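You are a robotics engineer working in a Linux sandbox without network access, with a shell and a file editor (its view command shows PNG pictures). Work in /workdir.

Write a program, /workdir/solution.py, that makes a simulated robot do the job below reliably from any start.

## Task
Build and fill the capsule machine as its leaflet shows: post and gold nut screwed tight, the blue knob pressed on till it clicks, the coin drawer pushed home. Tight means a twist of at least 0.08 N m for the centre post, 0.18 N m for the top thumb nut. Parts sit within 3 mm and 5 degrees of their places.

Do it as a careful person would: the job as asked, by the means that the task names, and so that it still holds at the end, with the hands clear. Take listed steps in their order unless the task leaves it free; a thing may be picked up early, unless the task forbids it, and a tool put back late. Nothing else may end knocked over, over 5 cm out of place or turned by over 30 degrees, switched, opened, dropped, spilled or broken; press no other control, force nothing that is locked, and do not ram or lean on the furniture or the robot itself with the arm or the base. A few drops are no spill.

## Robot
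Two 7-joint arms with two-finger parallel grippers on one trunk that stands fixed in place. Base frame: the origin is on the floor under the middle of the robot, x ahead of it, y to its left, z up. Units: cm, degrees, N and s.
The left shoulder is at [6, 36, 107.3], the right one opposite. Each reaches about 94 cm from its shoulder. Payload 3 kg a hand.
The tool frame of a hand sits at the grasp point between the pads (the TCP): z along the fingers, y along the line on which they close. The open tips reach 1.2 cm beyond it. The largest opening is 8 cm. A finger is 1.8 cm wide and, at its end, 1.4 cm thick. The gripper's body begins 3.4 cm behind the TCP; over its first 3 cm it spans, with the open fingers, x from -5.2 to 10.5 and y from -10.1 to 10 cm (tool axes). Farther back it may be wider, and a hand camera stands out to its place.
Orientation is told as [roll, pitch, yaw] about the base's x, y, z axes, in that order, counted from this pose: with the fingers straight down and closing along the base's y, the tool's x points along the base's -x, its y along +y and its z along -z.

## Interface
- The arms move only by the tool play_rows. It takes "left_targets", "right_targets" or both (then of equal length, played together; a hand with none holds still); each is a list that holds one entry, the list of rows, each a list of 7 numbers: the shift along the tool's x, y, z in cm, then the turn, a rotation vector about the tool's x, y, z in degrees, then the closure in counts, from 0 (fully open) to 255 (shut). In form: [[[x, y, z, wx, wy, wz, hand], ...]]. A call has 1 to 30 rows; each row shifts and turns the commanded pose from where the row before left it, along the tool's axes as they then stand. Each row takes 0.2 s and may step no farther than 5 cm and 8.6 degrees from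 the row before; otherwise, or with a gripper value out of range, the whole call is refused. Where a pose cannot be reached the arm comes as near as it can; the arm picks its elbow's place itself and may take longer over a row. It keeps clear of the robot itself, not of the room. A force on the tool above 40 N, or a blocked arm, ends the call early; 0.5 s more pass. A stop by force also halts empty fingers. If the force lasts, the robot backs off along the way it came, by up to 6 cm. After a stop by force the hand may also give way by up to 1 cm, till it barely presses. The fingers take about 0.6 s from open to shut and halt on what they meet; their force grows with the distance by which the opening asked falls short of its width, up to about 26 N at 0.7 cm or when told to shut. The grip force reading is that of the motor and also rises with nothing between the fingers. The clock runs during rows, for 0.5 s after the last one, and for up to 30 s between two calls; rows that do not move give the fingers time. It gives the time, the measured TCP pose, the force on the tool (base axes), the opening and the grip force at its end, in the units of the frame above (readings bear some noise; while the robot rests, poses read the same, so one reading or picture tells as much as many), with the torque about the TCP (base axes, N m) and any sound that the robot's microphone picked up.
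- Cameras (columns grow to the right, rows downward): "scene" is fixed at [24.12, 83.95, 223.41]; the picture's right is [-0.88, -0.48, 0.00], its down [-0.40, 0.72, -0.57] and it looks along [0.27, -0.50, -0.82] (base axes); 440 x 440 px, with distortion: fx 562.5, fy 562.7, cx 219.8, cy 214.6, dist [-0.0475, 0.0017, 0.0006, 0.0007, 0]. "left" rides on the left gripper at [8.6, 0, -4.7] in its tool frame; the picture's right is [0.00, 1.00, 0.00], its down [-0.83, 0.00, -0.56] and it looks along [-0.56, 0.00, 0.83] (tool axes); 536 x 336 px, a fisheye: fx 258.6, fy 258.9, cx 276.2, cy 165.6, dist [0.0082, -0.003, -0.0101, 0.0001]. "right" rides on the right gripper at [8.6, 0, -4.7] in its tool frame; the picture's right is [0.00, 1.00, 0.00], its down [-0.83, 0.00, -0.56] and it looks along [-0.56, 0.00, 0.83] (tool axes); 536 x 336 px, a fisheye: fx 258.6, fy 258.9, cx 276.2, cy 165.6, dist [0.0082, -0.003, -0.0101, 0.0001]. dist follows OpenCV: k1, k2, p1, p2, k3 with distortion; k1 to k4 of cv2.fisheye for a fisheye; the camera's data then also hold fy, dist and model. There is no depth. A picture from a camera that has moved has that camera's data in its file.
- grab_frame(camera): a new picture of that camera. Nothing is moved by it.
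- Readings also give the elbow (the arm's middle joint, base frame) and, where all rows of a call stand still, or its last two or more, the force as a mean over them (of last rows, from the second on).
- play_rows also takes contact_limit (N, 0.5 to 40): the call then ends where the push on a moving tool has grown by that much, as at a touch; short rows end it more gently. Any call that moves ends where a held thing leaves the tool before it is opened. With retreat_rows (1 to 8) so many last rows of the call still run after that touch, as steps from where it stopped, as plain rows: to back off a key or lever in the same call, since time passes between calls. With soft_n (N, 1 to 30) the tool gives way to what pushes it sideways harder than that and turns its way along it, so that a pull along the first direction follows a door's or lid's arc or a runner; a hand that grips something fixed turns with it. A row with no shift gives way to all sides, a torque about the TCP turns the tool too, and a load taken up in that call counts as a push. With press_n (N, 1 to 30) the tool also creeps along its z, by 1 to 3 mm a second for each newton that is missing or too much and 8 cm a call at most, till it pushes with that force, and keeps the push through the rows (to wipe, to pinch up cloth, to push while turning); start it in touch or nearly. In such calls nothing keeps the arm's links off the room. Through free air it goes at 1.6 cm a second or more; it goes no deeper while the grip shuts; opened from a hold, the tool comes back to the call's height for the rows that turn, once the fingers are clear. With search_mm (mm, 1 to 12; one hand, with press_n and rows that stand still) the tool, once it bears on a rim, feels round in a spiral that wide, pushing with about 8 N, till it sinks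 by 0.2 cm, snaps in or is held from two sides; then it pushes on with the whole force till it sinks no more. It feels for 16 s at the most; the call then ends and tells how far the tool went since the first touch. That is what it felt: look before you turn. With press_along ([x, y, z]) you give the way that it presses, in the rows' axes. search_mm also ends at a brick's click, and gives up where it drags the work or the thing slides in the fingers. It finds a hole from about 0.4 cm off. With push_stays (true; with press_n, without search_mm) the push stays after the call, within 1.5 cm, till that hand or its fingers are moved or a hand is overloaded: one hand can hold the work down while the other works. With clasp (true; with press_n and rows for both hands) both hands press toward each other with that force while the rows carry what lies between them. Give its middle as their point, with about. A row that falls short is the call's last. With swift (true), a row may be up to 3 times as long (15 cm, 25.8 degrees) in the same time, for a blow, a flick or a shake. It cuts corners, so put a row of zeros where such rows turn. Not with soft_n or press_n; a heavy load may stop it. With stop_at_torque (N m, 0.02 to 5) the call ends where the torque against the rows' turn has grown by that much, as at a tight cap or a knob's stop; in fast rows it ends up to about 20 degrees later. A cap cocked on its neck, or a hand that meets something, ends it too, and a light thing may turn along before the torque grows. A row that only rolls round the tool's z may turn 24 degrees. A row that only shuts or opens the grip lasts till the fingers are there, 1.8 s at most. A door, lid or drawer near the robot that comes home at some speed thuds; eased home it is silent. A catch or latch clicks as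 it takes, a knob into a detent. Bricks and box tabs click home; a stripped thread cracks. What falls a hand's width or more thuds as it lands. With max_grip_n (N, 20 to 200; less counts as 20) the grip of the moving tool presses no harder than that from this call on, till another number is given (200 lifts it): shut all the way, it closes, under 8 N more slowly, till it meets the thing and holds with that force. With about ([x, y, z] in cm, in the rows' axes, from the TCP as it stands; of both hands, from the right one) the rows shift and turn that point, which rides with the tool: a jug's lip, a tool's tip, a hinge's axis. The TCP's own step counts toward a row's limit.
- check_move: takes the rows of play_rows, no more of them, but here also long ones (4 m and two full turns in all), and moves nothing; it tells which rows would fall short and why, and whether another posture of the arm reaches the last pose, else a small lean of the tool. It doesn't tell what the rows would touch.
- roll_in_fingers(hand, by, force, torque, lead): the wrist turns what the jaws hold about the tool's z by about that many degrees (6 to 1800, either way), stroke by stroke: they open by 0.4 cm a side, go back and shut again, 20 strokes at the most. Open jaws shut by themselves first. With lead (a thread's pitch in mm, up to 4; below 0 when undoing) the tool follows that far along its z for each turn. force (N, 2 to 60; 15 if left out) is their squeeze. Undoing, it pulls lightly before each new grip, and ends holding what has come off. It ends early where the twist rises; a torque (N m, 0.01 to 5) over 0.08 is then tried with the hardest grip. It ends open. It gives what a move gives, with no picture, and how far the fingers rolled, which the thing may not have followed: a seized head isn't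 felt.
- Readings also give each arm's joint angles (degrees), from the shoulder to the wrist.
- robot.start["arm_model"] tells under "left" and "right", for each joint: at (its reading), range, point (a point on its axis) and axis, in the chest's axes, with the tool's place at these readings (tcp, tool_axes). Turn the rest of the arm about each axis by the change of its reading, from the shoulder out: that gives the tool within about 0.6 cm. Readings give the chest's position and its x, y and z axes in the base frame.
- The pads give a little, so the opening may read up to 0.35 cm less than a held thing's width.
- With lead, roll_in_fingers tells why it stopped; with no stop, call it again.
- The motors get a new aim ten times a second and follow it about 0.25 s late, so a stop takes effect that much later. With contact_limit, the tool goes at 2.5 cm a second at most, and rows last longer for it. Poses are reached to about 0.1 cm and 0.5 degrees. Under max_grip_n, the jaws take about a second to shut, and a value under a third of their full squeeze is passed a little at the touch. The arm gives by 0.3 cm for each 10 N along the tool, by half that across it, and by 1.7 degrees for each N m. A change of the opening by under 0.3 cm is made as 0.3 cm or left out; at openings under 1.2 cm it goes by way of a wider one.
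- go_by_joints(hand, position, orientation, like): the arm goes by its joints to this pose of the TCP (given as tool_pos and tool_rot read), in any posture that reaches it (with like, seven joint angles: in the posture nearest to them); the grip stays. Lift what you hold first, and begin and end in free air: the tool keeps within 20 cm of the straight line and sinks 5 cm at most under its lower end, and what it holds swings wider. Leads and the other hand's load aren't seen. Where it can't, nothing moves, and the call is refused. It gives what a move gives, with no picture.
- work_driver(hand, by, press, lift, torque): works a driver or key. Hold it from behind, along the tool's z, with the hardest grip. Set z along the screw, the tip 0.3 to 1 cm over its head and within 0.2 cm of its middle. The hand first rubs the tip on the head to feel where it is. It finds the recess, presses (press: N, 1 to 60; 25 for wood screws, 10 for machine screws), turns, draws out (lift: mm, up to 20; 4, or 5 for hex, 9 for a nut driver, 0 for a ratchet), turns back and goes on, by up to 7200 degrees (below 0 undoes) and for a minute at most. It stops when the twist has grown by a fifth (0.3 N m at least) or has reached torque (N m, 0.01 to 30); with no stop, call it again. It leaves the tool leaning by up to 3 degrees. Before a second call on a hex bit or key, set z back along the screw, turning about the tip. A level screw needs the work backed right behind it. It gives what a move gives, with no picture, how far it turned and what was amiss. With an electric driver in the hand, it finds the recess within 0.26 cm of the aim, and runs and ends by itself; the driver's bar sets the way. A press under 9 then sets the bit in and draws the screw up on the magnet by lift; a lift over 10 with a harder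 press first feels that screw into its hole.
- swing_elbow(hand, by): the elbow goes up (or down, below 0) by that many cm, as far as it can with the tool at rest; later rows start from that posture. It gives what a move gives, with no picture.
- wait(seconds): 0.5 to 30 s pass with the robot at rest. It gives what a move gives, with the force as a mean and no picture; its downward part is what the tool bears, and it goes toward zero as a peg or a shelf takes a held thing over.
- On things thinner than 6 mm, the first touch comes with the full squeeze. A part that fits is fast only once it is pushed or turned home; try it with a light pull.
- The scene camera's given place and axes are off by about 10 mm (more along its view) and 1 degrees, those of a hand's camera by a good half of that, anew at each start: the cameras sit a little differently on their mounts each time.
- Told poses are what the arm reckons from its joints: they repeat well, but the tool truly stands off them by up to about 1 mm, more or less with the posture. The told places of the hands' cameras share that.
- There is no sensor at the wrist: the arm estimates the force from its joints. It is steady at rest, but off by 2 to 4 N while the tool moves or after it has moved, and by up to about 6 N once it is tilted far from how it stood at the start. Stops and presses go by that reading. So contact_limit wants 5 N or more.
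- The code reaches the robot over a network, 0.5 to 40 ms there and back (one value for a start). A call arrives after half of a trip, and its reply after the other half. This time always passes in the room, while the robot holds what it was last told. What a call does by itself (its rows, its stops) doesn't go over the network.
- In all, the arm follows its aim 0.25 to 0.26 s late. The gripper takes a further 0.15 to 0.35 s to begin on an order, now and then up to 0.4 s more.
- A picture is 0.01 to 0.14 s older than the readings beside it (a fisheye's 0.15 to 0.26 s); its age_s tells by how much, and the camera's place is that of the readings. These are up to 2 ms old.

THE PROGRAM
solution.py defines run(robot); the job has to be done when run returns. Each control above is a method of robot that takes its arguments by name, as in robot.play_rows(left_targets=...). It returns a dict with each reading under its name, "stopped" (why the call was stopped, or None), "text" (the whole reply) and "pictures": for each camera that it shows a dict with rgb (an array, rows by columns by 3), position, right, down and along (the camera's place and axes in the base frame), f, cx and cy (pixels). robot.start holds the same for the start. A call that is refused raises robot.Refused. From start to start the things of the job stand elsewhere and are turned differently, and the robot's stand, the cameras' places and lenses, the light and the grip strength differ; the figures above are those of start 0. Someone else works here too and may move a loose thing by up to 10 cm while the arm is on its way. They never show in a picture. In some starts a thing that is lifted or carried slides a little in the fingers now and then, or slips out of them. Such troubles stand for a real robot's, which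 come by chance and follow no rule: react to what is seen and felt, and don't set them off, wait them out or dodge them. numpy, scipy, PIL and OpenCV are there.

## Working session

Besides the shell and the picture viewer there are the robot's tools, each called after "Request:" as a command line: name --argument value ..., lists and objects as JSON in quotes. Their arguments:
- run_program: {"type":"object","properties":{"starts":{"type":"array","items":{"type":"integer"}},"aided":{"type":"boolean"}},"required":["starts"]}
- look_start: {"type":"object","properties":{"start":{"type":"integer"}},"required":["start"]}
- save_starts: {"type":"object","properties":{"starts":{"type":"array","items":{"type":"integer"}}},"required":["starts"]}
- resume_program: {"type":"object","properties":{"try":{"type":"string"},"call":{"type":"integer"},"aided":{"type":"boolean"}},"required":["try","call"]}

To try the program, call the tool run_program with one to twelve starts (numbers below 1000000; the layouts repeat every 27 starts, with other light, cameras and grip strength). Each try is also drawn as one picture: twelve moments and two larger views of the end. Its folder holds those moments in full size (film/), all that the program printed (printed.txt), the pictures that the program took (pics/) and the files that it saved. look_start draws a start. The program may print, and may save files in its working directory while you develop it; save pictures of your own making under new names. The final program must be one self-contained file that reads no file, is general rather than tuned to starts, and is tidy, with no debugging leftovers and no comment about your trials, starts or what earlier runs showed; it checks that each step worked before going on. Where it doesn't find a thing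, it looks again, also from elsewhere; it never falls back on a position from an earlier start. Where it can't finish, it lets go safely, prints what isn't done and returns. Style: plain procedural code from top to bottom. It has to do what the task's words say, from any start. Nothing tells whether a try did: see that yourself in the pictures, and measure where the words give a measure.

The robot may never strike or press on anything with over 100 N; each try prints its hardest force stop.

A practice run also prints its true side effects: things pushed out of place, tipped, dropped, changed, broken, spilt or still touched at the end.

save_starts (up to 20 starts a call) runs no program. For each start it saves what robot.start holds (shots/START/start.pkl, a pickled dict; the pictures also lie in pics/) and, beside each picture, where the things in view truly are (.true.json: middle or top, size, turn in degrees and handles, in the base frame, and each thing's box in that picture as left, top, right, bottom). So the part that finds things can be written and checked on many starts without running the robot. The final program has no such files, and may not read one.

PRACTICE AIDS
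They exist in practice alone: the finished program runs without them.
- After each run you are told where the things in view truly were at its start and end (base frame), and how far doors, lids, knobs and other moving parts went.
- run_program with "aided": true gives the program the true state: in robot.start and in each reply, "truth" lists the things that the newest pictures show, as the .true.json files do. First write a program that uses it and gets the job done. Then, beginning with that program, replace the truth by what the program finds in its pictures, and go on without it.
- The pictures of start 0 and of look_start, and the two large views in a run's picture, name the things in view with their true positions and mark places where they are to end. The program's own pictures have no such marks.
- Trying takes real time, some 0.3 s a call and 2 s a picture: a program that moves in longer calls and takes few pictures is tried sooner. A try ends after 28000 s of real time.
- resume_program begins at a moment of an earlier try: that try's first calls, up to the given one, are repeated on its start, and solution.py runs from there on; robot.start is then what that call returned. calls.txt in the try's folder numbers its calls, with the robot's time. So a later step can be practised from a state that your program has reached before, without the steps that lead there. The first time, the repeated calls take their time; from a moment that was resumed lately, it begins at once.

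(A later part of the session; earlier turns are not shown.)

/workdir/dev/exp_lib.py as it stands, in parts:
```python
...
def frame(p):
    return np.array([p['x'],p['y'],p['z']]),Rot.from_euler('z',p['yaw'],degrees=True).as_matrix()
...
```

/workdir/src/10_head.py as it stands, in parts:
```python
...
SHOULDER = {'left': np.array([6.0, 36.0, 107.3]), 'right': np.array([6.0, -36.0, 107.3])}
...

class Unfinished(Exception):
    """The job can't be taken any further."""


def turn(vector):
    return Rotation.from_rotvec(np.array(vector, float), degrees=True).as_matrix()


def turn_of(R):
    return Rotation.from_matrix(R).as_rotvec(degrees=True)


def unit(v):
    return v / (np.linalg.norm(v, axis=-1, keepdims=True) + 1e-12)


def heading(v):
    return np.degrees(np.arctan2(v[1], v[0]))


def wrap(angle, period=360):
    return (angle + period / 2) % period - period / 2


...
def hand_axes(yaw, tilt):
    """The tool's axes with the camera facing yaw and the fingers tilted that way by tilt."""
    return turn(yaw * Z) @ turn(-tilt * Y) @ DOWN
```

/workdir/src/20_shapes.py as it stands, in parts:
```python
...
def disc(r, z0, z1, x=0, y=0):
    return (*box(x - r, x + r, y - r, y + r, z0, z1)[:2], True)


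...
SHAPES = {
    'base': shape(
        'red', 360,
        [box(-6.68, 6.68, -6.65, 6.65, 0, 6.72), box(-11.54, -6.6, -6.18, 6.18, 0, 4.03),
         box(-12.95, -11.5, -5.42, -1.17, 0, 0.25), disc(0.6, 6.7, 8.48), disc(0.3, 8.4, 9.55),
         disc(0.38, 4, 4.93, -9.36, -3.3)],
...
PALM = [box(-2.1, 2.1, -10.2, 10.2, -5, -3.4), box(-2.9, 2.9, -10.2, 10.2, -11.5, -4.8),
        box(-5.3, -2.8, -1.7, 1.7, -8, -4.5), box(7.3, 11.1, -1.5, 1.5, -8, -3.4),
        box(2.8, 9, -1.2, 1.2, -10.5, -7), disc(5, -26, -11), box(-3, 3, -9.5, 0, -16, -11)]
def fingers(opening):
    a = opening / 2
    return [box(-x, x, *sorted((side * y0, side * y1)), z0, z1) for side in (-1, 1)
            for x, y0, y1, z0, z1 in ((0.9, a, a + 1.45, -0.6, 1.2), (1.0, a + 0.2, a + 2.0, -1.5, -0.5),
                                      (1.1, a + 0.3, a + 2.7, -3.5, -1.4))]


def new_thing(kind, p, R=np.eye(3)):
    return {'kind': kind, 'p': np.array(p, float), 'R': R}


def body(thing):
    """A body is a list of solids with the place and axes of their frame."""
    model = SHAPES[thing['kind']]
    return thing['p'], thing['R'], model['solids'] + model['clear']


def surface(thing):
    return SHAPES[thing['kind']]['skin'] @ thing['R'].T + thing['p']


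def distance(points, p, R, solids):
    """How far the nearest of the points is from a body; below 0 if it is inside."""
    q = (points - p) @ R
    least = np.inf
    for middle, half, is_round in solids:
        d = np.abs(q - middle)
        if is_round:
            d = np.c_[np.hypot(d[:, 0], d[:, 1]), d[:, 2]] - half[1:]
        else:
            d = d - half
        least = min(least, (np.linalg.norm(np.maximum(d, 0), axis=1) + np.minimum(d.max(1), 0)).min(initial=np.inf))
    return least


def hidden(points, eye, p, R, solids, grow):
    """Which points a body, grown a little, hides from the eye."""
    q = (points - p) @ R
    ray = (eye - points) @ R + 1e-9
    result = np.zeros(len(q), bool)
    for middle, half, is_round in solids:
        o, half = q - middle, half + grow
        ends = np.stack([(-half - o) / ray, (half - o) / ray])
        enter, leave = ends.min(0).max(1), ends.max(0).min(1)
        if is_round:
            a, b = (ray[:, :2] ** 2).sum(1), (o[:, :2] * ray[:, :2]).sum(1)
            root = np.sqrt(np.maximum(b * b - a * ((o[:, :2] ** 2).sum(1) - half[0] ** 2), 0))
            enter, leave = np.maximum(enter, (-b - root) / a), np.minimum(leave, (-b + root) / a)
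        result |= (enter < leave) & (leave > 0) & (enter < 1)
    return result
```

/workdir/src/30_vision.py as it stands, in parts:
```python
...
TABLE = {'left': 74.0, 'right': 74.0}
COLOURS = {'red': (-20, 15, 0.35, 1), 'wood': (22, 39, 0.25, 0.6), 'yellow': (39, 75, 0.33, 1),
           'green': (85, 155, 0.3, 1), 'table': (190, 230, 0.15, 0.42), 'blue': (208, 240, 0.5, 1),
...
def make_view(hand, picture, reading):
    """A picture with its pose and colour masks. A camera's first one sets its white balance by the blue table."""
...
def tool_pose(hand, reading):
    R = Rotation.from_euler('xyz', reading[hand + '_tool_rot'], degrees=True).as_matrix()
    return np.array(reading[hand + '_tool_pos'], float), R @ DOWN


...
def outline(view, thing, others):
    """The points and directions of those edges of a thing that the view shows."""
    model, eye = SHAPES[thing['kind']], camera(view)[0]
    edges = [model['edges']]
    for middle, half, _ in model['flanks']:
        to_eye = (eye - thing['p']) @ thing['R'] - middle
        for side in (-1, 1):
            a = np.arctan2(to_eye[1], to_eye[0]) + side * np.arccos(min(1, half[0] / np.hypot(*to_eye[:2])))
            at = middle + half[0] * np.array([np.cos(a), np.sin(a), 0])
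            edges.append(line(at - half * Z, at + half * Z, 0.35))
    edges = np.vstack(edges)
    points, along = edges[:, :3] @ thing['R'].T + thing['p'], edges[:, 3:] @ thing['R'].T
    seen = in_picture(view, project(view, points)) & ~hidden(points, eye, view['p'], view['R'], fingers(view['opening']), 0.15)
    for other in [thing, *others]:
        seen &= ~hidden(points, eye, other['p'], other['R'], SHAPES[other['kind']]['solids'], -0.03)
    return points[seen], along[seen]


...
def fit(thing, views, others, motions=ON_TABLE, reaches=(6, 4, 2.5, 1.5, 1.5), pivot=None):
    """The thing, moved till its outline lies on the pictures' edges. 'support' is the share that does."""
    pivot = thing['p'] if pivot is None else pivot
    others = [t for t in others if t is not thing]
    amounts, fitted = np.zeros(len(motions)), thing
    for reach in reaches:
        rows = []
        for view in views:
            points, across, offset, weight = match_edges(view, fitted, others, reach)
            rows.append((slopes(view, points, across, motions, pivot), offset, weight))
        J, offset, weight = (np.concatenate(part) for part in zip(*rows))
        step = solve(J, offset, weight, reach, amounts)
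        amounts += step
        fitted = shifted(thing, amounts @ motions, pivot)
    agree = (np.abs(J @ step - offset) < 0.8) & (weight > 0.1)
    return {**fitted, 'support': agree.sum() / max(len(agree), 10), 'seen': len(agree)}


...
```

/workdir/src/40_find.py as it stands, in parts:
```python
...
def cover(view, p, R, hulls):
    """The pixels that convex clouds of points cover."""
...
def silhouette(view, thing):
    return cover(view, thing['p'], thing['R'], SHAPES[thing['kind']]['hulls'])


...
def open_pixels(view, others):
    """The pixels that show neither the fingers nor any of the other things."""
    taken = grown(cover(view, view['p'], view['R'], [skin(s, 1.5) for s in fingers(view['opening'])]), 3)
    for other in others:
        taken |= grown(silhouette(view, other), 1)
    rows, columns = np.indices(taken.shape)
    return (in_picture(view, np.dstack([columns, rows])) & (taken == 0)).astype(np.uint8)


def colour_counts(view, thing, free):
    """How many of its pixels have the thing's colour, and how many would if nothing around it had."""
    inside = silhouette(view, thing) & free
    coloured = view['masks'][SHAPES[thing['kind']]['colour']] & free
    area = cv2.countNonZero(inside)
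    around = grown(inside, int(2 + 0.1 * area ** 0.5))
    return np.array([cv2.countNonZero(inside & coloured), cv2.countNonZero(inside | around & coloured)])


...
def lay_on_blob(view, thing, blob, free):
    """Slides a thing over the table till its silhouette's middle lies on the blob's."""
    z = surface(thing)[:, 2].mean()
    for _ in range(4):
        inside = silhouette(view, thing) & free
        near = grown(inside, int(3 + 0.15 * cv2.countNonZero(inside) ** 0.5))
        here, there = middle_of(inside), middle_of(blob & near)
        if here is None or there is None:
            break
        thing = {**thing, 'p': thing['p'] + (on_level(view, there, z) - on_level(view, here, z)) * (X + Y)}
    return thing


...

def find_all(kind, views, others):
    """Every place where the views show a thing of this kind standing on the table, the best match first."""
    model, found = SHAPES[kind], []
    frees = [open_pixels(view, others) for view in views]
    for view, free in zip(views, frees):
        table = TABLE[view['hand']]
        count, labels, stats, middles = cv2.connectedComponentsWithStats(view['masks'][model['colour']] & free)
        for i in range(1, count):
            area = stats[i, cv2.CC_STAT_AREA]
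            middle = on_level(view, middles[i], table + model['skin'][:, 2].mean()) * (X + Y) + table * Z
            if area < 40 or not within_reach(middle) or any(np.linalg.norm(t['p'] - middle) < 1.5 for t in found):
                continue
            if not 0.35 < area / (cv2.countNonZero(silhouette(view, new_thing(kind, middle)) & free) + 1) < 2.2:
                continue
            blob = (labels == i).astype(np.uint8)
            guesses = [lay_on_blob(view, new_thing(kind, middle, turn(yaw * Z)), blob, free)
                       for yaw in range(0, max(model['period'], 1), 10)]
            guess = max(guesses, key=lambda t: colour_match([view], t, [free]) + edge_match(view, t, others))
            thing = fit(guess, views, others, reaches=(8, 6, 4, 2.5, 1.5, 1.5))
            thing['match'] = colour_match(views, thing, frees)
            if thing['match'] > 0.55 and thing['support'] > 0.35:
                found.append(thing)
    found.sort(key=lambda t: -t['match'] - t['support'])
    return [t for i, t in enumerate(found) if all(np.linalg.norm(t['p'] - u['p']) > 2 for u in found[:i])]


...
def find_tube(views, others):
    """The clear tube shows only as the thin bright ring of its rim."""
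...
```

```bash
cd /workdir; python - <<'EOF'
s=open('src/20_shapes.py').read()
a=s.index('def new_thing(');b=s.index('def distance(')
s=s[:a]+'''def new_thing(kind, p, R=np.eye(3)):
    """Its parts are the things that sit on it, given in its own frame."""
    return {'kind': kind, 'p': np.array(p, float), 'R': R, 'parts': []}


def placed(thing, p, R):
    """A thing that is given in the frame (p, R), in the robot's frame."""
    return {**thing, 'p': p + R @ thing['p'], 'R': R @ thing['R']}


def relative(thing, p, R):
    return placed(thing, -R.T @ p, R.T)


def with_parts(things):
    return [*things, *(placed(part, t['p'], t['R']) for t in things for part in t['parts'])]


def surface(*things):
    return np.vstack([SHAPES[t['kind']]['skin'] @ t['R'].T + t['p'] for t in with_parts(things)] + [np.zeros((0, 3))])


def bulk(thing):
    return SHAPES[thing['kind']]['solids'] + SHAPES[thing['kind']]['clear']


'''+s[b:]
s=s.replace('How far the nearest of the points is from a body; below 0 if it is inside.','How far the nearest of the points is from solids in the frame (p, R); below 0 if it is inside.')
s=s.replace('Which points a body, grown a little, hides from the eye.','Which of the points the solids, grown a little, hide from the eye.')
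open('src/20_shapes.py','w').write(s)
s=open('src/30_vision.py').read()
s=s.replace("for other in [thing, *others]:","for other in with_parts([thing, *others]):")
s=s.replace("    others = [t for t in others if t is not thing]\n","")
s=s.replace("'wood': (22, 39, 0.25, 0.6)","'wood': (18, 39, 0.14, 0.6)")
open('src/30_vision.py','w').write(s)
s=open('src/40_find.py').read()
s=s.replace("    for other in others:\n        taken","    for other in with_parts(others):\n        taken")
s=s.replace('''    inside = silhouette(view, thing) & free
    coloured =''','''    for part in with_parts([thing])[1:]:
        free = free & ~cover(view, part['p'], part['R'], [SHAPES[part['kind']]['skin'][::3]])
    inside = silhouette(view, thing) & free
    coloured =''')
s=s.replace("z = surface(thing)[:, 2].mean()","z = thing['p'][2] + SHAPES[thing['kind']]['skin'][:, 2].mean()")
s=s.replace("def find_all(kind, views, others):","def find_all(kind, views, others, parts=()):")
s=s.replace("lay_on_blob(view, new_thing(kind, middle, turn(yaw * Z)), blob, free)\n","lay_on_blob(view, {**new_thing(kind, middle, turn(yaw * Z)), 'parts': list(parts)}, blob, free)\n")
s=s.replace("    model, found = SHAPES[kind], []\n","    if kind == 'tube':\n        return find_tube(views, others)\n    model, found = SHAPES[kind], []\n")
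s=s.replace("thing['support'] > 0.35:","thing['support'] > (0.62 if kind == 'holder' else 0.35):")
open('src/40_find.py','w').write(s)
EOF
cat > src/50_motion.py <<'EOF'
# ---------------------------------------------------------------- moving the hands

NOW = {}
CLOSURE = {'left': 0, 'right': 0}
HELD = {}
THINGS = []
CLUTTER = [np.zeros((0, 3))]


def call(robot, control, **arguments):
    NOW.update(getattr(robot, control)(**arguments))
    return NOW['stopped']


def pose(hand):
    return tool_pose(hand, NOW)


def play(robot, hand, rows, **options):
    """Plays rows of shifts and turns; returns why they stopped early, if they did."""
    for i in range(0, len(rows), 30):
        targets = [[[*map(float, row), CLOSURE[hand]] for row in rows[i:i + 30]]]
        stopped = call(robot, 'play_rows', **{hand + '_targets': targets}, **options)
        if hand in HELD and NOW[hand + '_width'] < 0.5 * HELD[hand]['width']:
            raise Setback('it slipped out of the fingers')
        if stopped:
            return stopped
    return None


def set_opening(robot, hand, width):
    closure = int(round(255 * (1 - min(width, 8) / 8)))
    if closure != CLOSURE[hand]:
        CLOSURE[hand] = closure
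        play(robot, hand, [np.zeros(6)])


def wrist_turn(hand, p, R):
    """How far the wrist is turned from the middle of its range."""
    return wrap(heading(R[:, 1]) - 90 - heading(p - SHOULDER[hand]) + (45 if hand == 'left' else -45))


def between(hand, start, goal, step, angle=8):
    """Poses on the straight way from one pose to another, turning the way that the wrist can."""
    (p0, R0), (p1, R1) = start, goal
    yaw = wrist_turn(hand, p1, R1) - wrist_turn(hand, p0, R0) + heading(p1 - SHOULDER[hand]) - heading(p0 - SHOULDER[hand])
    rest = turn_of(R0.T @ turn(-yaw * Z) @ R1)
    n = int(max(np.linalg.norm(p1 - p0) / step, np.hypot(yaw, np.linalg.norm(rest)) / angle)) + 1
    return [(p0 + s * (p1 - p0), turn(s * yaw * Z) @ R0 @ turn(s * rest)) for s in np.arange(1, n + 1) / n]


def rows_through(hand, corners, step, angle=8):
    rows, (p, R) = [], pose(hand)
    for corner in corners:
        for q, Q in between(hand, (p, R), corner, step, angle):
            rows.append(np.r_[(q - p) @ R, turn_of(R.T @ Q)])
            p, R = q, Q
    return rows


def can_follow(robot, hand, corners):
    rows = [[*map(float, row), CLOSURE[hand]] for row in rows_through(hand, corners, 30, 45)]
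    return 'every row is in reach' in robot.check_move(**{hand + '_targets': [rows[:30]]})['text']


def move(robot, hand, p, R=None, step=2.5, **options):
    return play(robot, hand, rows_through(hand, [(p, pose(hand)[1] if R is None else R)], step), **options)


def settle(robot, hand, p, R):
    """Takes out what is left between the hand and a pose that it was sent to."""
    for _ in range(2):
        here, axes = pose(hand)
        if np.linalg.norm(here - p) < 0.05 and np.linalg.norm(turn_of(axes.T @ R)) < 0.5:
            return
        if move(robot, hand, p, R):
            break
    if np.linalg.norm(pose(hand)[0] - p) > 0.3:
        raise Setback('the hand did not get to its place')


def rise(robot, hand, by):
    move(robot, hand, pose(hand)[0] + by * Z)


def obstacles(*but):
    return np.vstack([surface(*(t for t in THINGS if all(t is not b for b in but))), *CLUTTER])


def clearance(hand, p, R, opening, points, load=None):
    """How near the hand, its wrist and what it holds come to the points, up to 4 cm."""
    points = points[(np.abs(points - p) < 32).all(1)]
    wrist = p - 20.7 * R[:, 2] + 8.8 * unit((SHOULDER[hand] - p) * (X + Y))
    gap = min(distance(points[np.linalg.norm(points - p + 6 * R[:, 2], axis=1) < 22], p, R, PALM),
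              distance(points[np.linalg.norm(points - p, axis=1) < 11], p, R, fingers(opening)),
              distance(points[points[:, 2] > wrist[2] - 11], wrist, np.eye(3), [disc(7, -7, 7)]), 4)
    if load:
        load = placed(load, p, R)
        gap = min(gap, distance(points[np.linalg.norm(points - load['p'], axis=1) < 18], load['p'], load['R'], bulk(load)))
    return gap


def route(hand, start, goal, opening, load, points):
    """The corners of a way up, across and down that is just high enough to clear everything."""
    for z in np.arange(max(start[0][2], goal[0][2]), 112, 1.5):
        up, over = [(np.r_[p[:2], z], R) for p, R in (start, goal)]
        if all(clearance(hand, p, R, opening, points, load) > 1.3 for p, R in between(hand, up, over, 2, 10)):
            break
    return [up, over, goal]


def travel(robot, hand, p, R):
    load = HELD.get(hand)
    corners = route(hand, pose(hand), (p, R), NOW[hand + '_width'], load, obstacles())
    if play(robot, hand, rows_through(hand, [c for corner in corners for c in (corner, corner)][:-1], 3 if load else 4.5)):
        raise Setback('the hand met something on its way')
    settle(robot, hand, p, R)


def park(robot, hand):
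    p = SHOULDER[hand] + [46, 0, -6]
    if np.linalg.norm(pose(hand)[0] - p) > 3:
        travel(robot, hand, p, hand_axes(0, 0))


def make_room(robot, hand):
    park(robot, 'left' if hand == 'right' else 'right')


def look(robot, hand):
    call(robot, 'wait', seconds=0.5)
    return make_view(hand, robot.grab_frame(camera=hand)['pictures'][hand], NOW)


def stretch(hand, p, R):
    """How far the wrist has to be from the shoulder; the arm is straight at 72 cm."""
    arm = p - 20.7 * R[:, 2] - SHOULDER[hand]
    along = arm @ R[:, 2]
    return np.hypot(along, np.sqrt(arm @ arm - along ** 2) - 8.8)


def awkwardness(hand, p, R, opening, points, gripped=None):
    """The cost of a pose near the limits of the arm or near other things; infinite if it won't do."""
    reach, twist = stretch(hand, p, R), abs(wrist_turn(hand, p, R))
    if reach > 71.6 or twist > 155:
        return np.inf
    gap = clearance(hand, p, R, opening, points)
    gap = min(gap, *(p[2] + R[2] @ middle - np.abs(R[2]) @ half - TABLE[hand] for middle, half, _ in PALM))
    if gripped:
        gap = min(gap, distance(surface(gripped), p, R, PALM) + 0.4)
    if gap < 0.25:
        return np.inf
    return (6 * max(0, 1.3 - gap) ** 2 - 0.15 * gap + 0.15 * max(0, reach - 68) ** 2
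            + 0.002 * max(0, twist - 120) ** 2)


EOF
python - <<'EOF'
s=open('/workdir/src/10_head.py').read()
s=s.replace('''class Unfinished(Exception):
    """The job can't be taken any further."""
''','''class Setback(Exception):
    """A step went wrong, and may be tried again."""


class Unfinished(Exception):
    """The job can't be taken any further."""
''')
open('/workdir/src/10_head.py','w').write(s)
EOF
cat start0/pics/000_scene.json | head -c 1500; python - <<'EOF'
import json
d=json.load(open('/workdir/shots/0/pics/000_scene.true.json'));print(d.keys());print({k:v for k,v in d.items() if k!='things'})
EOF
grep -h -i -o "sound[^]]*\|heard[^]]*\|click[^]]*" runs/0*/log.txt runs/0*/printed.txt | sort | uniq -c | head
```

```text
{"position": [24.12, 83.95, 223.41], "right": [-0.8764, -0.4817, 0.0], "down": [-0.3962, 0.7208, -0.5688], "along": [0.274, -0.4985, -0.8225], "f": 562.5, "cx": 219.8, "cy": 214.6, "fy": 562.7, "dist": [-0.0475, 0.0017, 0.0006, 0.0007, 0], "model": "radial", "age_s": 0.09}dict_keys(['time_s', 'things'])
{'time_s': 0.0}
```

View /workdir/start0/pics/000_right.png

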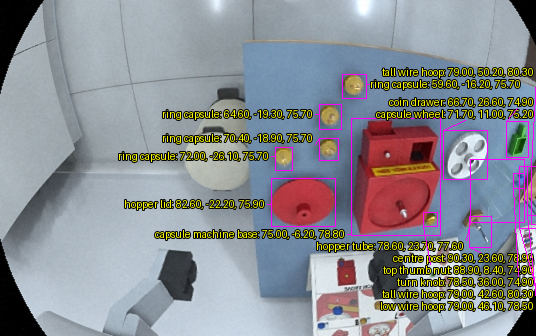

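```bash
cd /workdir && ls -la . src dev runs && cat src/10_head.py src/20_shapes.py
```

```text
.:
total 36
drwxr-xr-x  8 agent agent 4096 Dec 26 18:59 .
drwxr-xr-x 22 root  root  4096 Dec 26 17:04 ..
drwxr-xr-x  2 agent agent 4096 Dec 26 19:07 dev
drwxr-xr-x  2 agent agent 4096 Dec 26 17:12 pics
drwxr-xr-x 27 agent agent 4096 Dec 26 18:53 runs
drwxr-xr-x 16 agent agent 4096 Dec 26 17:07 shots
-rw-r--r--  1 agent agent 2844 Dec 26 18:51 solution.py
drwxr-xr-x  2 agent agent 4096 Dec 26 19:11 src
drwxr-xr-x  3 agent agent 4096 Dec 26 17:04 start0

dev:
total 112
drwxr-xr-x 2 agent agent  4096 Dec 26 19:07 .
drwxr-xr-x 8 agent agent  4096 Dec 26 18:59 ..
-rw-r--r-- 1 agent agent  1645 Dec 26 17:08 base.py
-rw-r--r-- 1 agent agent   804 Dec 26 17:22 base1.pkl
-rw-r--r-- 1 agent agent  1045 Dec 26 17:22 base2.pkl
-rw-r--r-- 1 agent agent   413 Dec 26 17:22 cal.pkl
-rw-r--r-- 1 agent agent  4043 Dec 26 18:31 e1.py
-rw-r--r-- 1 agent agent 12416 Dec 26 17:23 exp_lib.py
-rw-r--r-- 1 agent agent  1849 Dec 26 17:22 g1.py
-rw-r--r-- 1 agent agent   383 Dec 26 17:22 g2.py
-rw-r--r-- 1 agent agent  3132 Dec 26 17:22 g3.py
-rw-r--r-- 1 agent agent  6166 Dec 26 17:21 geo.py
-rw-r--r-- 1 agent agent   723 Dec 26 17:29 hv.py
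-rw-r--r-- 1 agent agent  2334 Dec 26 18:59 lib.py
-rw-r--r-- 1 agent agent   674 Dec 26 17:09 mont.py
-rw-r--r-- 1 agent agent  2125 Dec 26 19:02 mounts.pkl
-rw-r--r-- 1 agent agent   814 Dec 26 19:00 t1.py
-rw-r--r-- 1 agent agent   571 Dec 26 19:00 t2.py
-rw-r--r-- 1 agent agent  1849 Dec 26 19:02 t3.py
-rw-r--r-- 1 agent agent   480 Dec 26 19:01 t4.py
-rw-r--r-- 1 agent agent  2129 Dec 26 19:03 t5.py
-rw-r--r-- 1 agent agent  1776 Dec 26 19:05 t6.py
-rw-r--r-- 1 agent agent  1086 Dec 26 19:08 t7.py
-rw-r--r-- 1 agent agent   262 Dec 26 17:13 truth.py

runs:
total 108
drwxr-xr-x 27 agent agent 4096 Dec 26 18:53 .
drwxr-xr-x  8 agent agent 4096 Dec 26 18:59 ..
drwxr-xr-x  4 agent agent 4096 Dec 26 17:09 002_start0
drwxr-xr-x  4 agent agent 4096 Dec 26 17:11 003_start0
drwxr-xr-x  4 agent agent 4096 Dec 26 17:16 004_start0
drwxr-xr-x  4 agent agent 4096 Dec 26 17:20 005_start0
drwxr-xr-x  4 agent agent 4096 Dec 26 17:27 006_start0
drwxr-xr-x  4 agent agent 4096 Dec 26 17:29 007_start0
drwxr-xr-x  4 agent agent 4096 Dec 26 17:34 008_start0
drwxr-xr-x  4 agent agent 4096 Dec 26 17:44 009_start0
drwxr-xr-x  4 agent agent 4096 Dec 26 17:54 010_start0
drwxr-xr-x  4 agent agent 4096 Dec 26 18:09 011_start0
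drwxr-xr-x  4 agent agent 4096 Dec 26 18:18 012_start0
drwxr-xr-x  4 agent agent 4096 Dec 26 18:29 013_start0
drwxr-xr-x  4 agent agent 4096 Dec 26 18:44 014_start0
drwxr-xr-x  4 agent agent 4096 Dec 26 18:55 015_start1
drwxr-xr-x  4 agent agent 4096 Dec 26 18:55 015_start10
drwxr-xr-x  4 agent agent 4096 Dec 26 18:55 015_start11
drwxr-xr-x  4 agent agent 4096 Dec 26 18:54 015_start12
drwxr-xr-x  4 agent agent 4096 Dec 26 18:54 015_start2
drwxr-xr-x  4 agent agent 4096 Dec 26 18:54 015_start3
drwxr-xr-x  4 agent agent 4096 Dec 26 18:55 015_start4
drwxr-xr-x  4 agent agent 4096 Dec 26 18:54 015_start5
drwxr-xr-x  4 agent agent 4096 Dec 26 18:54 015_start6
drwxr-xr-x  4 agent agent 4096 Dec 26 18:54 015_start7
drwxr-xr-x  4 agent agent 4096 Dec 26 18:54 015_start8
drwxr-xr-x  4 agent agent 4096 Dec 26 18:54 015_start9

src:
total 48
drwxr-xr-x 2 agent agent 4096 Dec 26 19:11 .
drwxr-xr-x 8 agent agent 4096 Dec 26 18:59 ..
-rw-r--r-- 1 agent agent 1459 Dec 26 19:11 10_head.py
-rw-r--r-- 1 agent agent 7722 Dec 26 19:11 20_shapes.py
-rw-r--r-- 1 agent agent 8796 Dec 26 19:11 30_vision.py
-rw-r--r-- 1 agent agent 7328 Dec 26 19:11 40_find.py
-rw-r--r-- 1 agent agent 6061 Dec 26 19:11 50_motion.py
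"""Builds and fills the capsule machine. Lengths are in cm, angles in degrees.

A thing is a dict with its kind, its place p and its axes R. Its own frame has the origin in the
middle of its underside and z up; the machine's x points from its front to its back.
"""
import cv2
import numpy as np
from scipy.spatial.transform import Rotation

X, Y, Z = np.eye(3)
ZERO = np.zeros(3)
DOWN = np.diag([-1.0, 1.0, -1.0])
SHOULDER = {'left': np.array([6.0, 36.0, 107.3]), 'right': np.array([6.0, -36.0, 107.3])}
LENS = np.array([8.6, 0.0, -4.7])
LENS_AXES = np.array([[0.0, 1.0, 0.0], [-0.8290, 0.0, -0.5592], [-0.5592, 0.0, 0.8290]]).T


class Setback(Exception):
    """A step went wrong, and may be tried again."""


class Unfinished(Exception):
    """The job can't be taken any further."""


def turn(vector):
    return Rotation.from_rotvec(np.array(vector, float), degrees=True).as_matrix()


def turn_of(R):
    return Rotation.from_matrix(R).as_rotvec(degrees=True)


def unit(v):
    return v / (np.linalg.norm(v, axis=-1, keepdims=True) + 1e-12)


def heading(v):
    return np.degrees(np.arctan2(v[1], v[0]))


def wrap(angle, period=360):
    return (angle + period / 2) % period - period / 2


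def lean(thing):
    return np.degrees(np.arccos(np.clip(thing['R'][2, 2], -1, 1)))


def hand_axes(yaw, tilt):
    """The tool's axes with the camera facing yaw and the fingers tilted that way by tilt."""
    return turn(yaw * Z) @ turn(-tilt * Y) @ DOWN


# ---------------------------------------------------------------- shapes of the parts and the hand

def box(x0, x1, y0, y1, z0, z1):
    """A solid is its middle, its half sizes and whether it is round about z."""
    low, high = np.array([x0, y0, z0], float), np.array([x1, y1, z1], float)
    return (low + high) / 2, (high - low) / 2, False


def disc(r, z0, z1, x=0, y=0):
    return (*box(x - r, x + r, y - r, y + r, z0, z1)[:2], True)


def line(a, b, step=0.8):
    """An edge is a row of points, each followed by the edge's direction there."""
    a, b = np.array(a, float), np.array(b, float)
    n = max(2, round(np.linalg.norm(b - a) / step))
    share = 0.06 + 0.88 * (np.arange(n) + 0.5) / n
    return np.c_[a + share[:, None] * (b - a), np.tile(unit(b - a), (n, 1))]


def ring(r, z, x=0, y=0):
    a = np.linspace(0, 2 * np.pi, int(12 + 8 * r), endpoint=False)
    return np.c_[x + r * np.cos(a), y + r * np.sin(a), z + 0 * a, -np.sin(a), np.cos(a), 0 * a]


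def path(*corners, step=0.8):
    return np.vstack([line(a, b, step) for a, b in zip(corners, corners[1:])])


def oblong(x0, x1, y0, y1, z, step=0.8):
    return path((x0, y0, z), (x1, y0, z), (x1, y1, z), (x0, y1, z), (x0, y0, z), step=step)


def skin(solid, step=0.4):
    """Points all over a solid's surface."""
    middle, half, is_round = solid
    axes = [np.linspace(-1, 1, int(2 * h / step) + 3) for h in half]
    q = np.stack(np.meshgrid(*axes), -1).reshape(-1, 3)
    q = q[np.abs(q).max(1) == 1]
    if is_round:
        q[:, :2] = unit(q[:, :2]) * np.abs(q[:, :2]).max(1, keepdims=True)
    return middle + q * half


def shape(colour, period, solids, edges, flanks=(), clear=()):
    """period: the turn after which it looks the same, 0 if round; flanks: round solids with outlines of their own."""
    return {'colour': colour, 'period': period, 'solids': solids, 'edges': np.vstack(edges), 'flanks': flanks,
            'skin': np.vstack([skin(s) for s in [*solids, *clear]]), 'clear': list(clear),
            'hulls': [skin(s, s[1][0] / 2 if s[2] else 99) for s in solids]}


POCKETS = [(2.4, 2.4), (2.4, -2.4), (-2.4, 2.4), (-2.4, -2.4)]
SHAPES = {
    'base': shape(
        'red', 360,
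        [box(-6.68, 6.68, -6.65, 6.65, 0, 6.72), box(-11.54, -6.6, -6.18, 6.18, 0, 4.03),
         box(-12.95, -11.5, -5.42, -1.17, 0, 0.25), disc(0.6, 6.7, 8.48), disc(0.3, 8.4, 9.55),
         disc(0.38, 4, 4.93, -9.36, -3.3)],
        [oblong(-6.68, 6.68, -6.65, 6.65, 6.72), ring(6.0, 6.72), ring(0.38, 4.93, -9.36, -3.3),
         path((-6.68, -6.65, 0), (6.68, -6.65, 0), (6.68, 6.65, 0), (-6.68, 6.65, 0)),
         path((-6.7, -6.18, 4.03), (-11.54, -6.18, 4.03), (-11.54, 6.18, 4.03), (-6.7, 6.18, 4.03)),
         path((-6.7, -6.18, 0), (-11.54, -6.18, 0), (-11.54, -6.18, 4.03)),
         path((-11.54, -1.1, 0), (-11.54, 6.18, 0), (-11.54, 6.18, 4.03)),
         line((-11.54, 6.18, 0), (-6.7, 6.18, 0)),
         path((-11.54, -5.42, 0.25), (-12.95, -5.42, 0.25), (-12.95, -1.17, 0.25), (-11.54, -1.17, 0.25)),
         path((-11.54, -5.4, 0.4), (-11.54, -5.4, 2.45), (-11.54, -1.17, 2.45), (-11.54, -1.17, 0.4)),
         oblong(-10.74, -7.0, 1.33, 5.3, 4.03),
         path(*[(-6.7, y, z) for y, z in ((-5.5, 4.37), (-5.5, 6.4), (5.5, 6.4), (5.5, 4.37), (-5.5, 4.37))])],
        [disc(0.6, 6.8, 8.4), disc(0.3, 8.8, 9.5), disc(0.38, 4.1, 4.9, -9.36, -3.3)]),
    'wheel': shape(
        'grey', 90, [disc(5.3, 0, 1.2), disc(1.2, 1.1, 2.5)],
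        [ring(5.3, 0), ring(5.3, 1.2), ring(1.2, 2.5), ring(0.62, 2.5)] + [ring(1.5, 1.2, *p) for p in POCKETS],
        [disc(1.2, 1.2, 2.5)]),
    'capsule': shape(
        'yellow', 0, [disc(1.4, 0, 1.25)], [ring(1.4, 0), ring(1.4, 1.25)], [disc(1.4, 0, 1.25)],
        [disc(1.33, 1.2, 2.8), disc(1.0, 2.7, 3.5)]),
    'holder': shape(
        'wood', 90, [box(-2.2, 2.2, -2.2, 2.2, 0, 2)],
        [oblong(-2.2, 2.2, -2.2, 2.2, z, 0.6) for z in (0, 2)]
        + [line((x, y, 0), (x, y, 2)) for x in (-2.2, 2.2) for y in (-2.2, 2.2)]),
    'post': shape(
        'grey', 0, [disc(0.8, 0, 4.2), disc(0.3, 4.1, 8.9)], [ring(0.8, 0), ring(0.8, 4.1), ring(0.3, 8.9)],
        [disc(0.8, 0, 4.1), disc(0.3, 4.4, 8.9)]),
    'tube': shape(None, 0, [], [ring(5.8, 7.2), ring(5.5, 7.2)], clear=[disc(5.8, 0, 7.2)]),
    'lid': shape(
        'red', 0, [disc(6.0, 0.8, 1.15), disc(5.4, 0, 0.9), disc(3.4, 1.1, 1.7), disc(1.3, 1.1, 3.9)],
        [ring(6.0, 0.8), ring(6.0, 1.15), ring(1.3, 3.9), ring(0.38, 3.9)], [disc(1.3, 2.2, 3.9)]),
    'nut': shape('yellow', 0, [disc(1.5, 0, 1.6)], [ring(1.5, 0), ring(1.5, 1.6)], [disc(1.5, 0, 1.6)]),
    'knob': shape('blue', 0, [disc(1.6, 0, 1.7)], [ring(1.6, 0), ring(1.6, 1.7)], [disc(1.6, 0, 1.7)]),
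    'drawer': shape(
        'green', 360, [box(-1.2, 3.7, -2.03, 2.03, 0, 1.85), box(-3.6, -1.1, -0.57, 0.57, 0.3, 1.7)],
        [oblong(-1.2, 3.7, -2.03, 2.03, z, 0.5) for z in (0, 1.85)]
        + [oblong(-0.9, 3.3, -1.73, 1.73, 1.85, 0.5),
           path((-1.2, -0.57, 1.7), (-3.6, -0.57, 1.7), (-3.6, 0.57, 1.7), (-1.2, 0.57, 1.7), step=0.5)]),
}
PALM = [box(-2.1, 2.1, -10.2, 10.2, -5, -3.4), box(-2.9, 2.9, -10.2, 10.2, -11.5, -4.8),
        box(-5.3, -2.8, -1.7, 1.7, -8, -4.5), box(7.3, 11.1, -1.5, 1.5, -8, -3.4),
        box(2.8, 9, -1.2, 1.2, -10.5, -7), disc(5, -26, -11), box(-3, 3, -9.5, 0, -16, -11)]


def fingers(opening):
    a = opening / 2
    return [box(-x, x, *sorted((side * y0, side * y1)), z0, z1) for side in (-1, 1)
            for x, y0, y1, z0, z1 in ((0.9, a, a + 1.45, -0.6, 1.2), (1.0, a + 0.2, a + 2.0, -1.5, -0.5),
                                      (1.1, a + 0.3, a + 2.7, -3.5, -1.4))]


def new_thing(kind, p, R=np.eye(3)):
    """Its parts are the things that sit on it, given in its own frame."""
    return {'kind': kind, 'p': np.array(p, float), 'R': R, 'parts': []}


def placed(thing, p, R):
    """A thing that is given in the frame (p, R), in the robot's frame."""
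    return {**thing, 'p': p + R @ thing['p'], 'R': R @ thing['R']}


def relative(thing, p, R):
    return placed(thing, -R.T @ p, R.T)


def with_parts(things):
    return [*things, *(placed(part, t['p'], t['R']) for t in things for part in t['parts'])]


def surface(*things):
    return np.vstack([SHAPES[t['kind']]['skin'] @ t['R'].T + t['p'] for t in with_parts(things)] + [np.zeros((0, 3))])


def bulk(thing):
    return SHAPES[thing['kind']]['solids'] + SHAPES[thing['kind']]['clear']


def distance(points, p, R, solids):
    """How far the nearest of the points is from solids in the frame (p, R); below 0 if it is inside."""
    q = (points - p) @ R
    least = np.inf
    for middle, half, is_round in solids:
        d = np.abs(q - middle)
        if is_round:
            d = np.c_[np.hypot(d[:, 0], d[:, 1]), d[:, 2]] - half[1:]
        else:
            d = d - half
        least = min(least, (np.linalg.norm(np.maximum(d, 0), axis=1) + np.minimum(d.max(1), 0)).min(initial=np.inf))
    return least


def hidden(points, eye, p, R, solids, grow):
    """Which of the points the solids, grown a little, hide from the eye."""
    q = (points - p) @ R
    ray = (eye - points) @ R + 1e-9
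    result = np.zeros(len(q), bool)
    for middle, half, is_round in solids:
        o, half = q - middle, half + grow
        ends = np.stack([(-half - o) / ray, (half - o) / ray])
        enter, leave = ends.min(0).max(1), ends.max(0).min(1)
        if is_round:
            a, b = (ray[:, :2] ** 2).sum(1), (o[:, :2] * ray[:, :2]).sum(1)
            root = np.sqrt(np.maximum(b * b - a * ((o[:, :2] ** 2).sum(1) - half[0] ** 2), 0))
            enter, leave = np.maximum(enter, (-b - root) / a), np.minimum(leave, (-b + root) / a)
        result |= (enter < leave) & (leave > 0) & (enter < 1)
    return result
```

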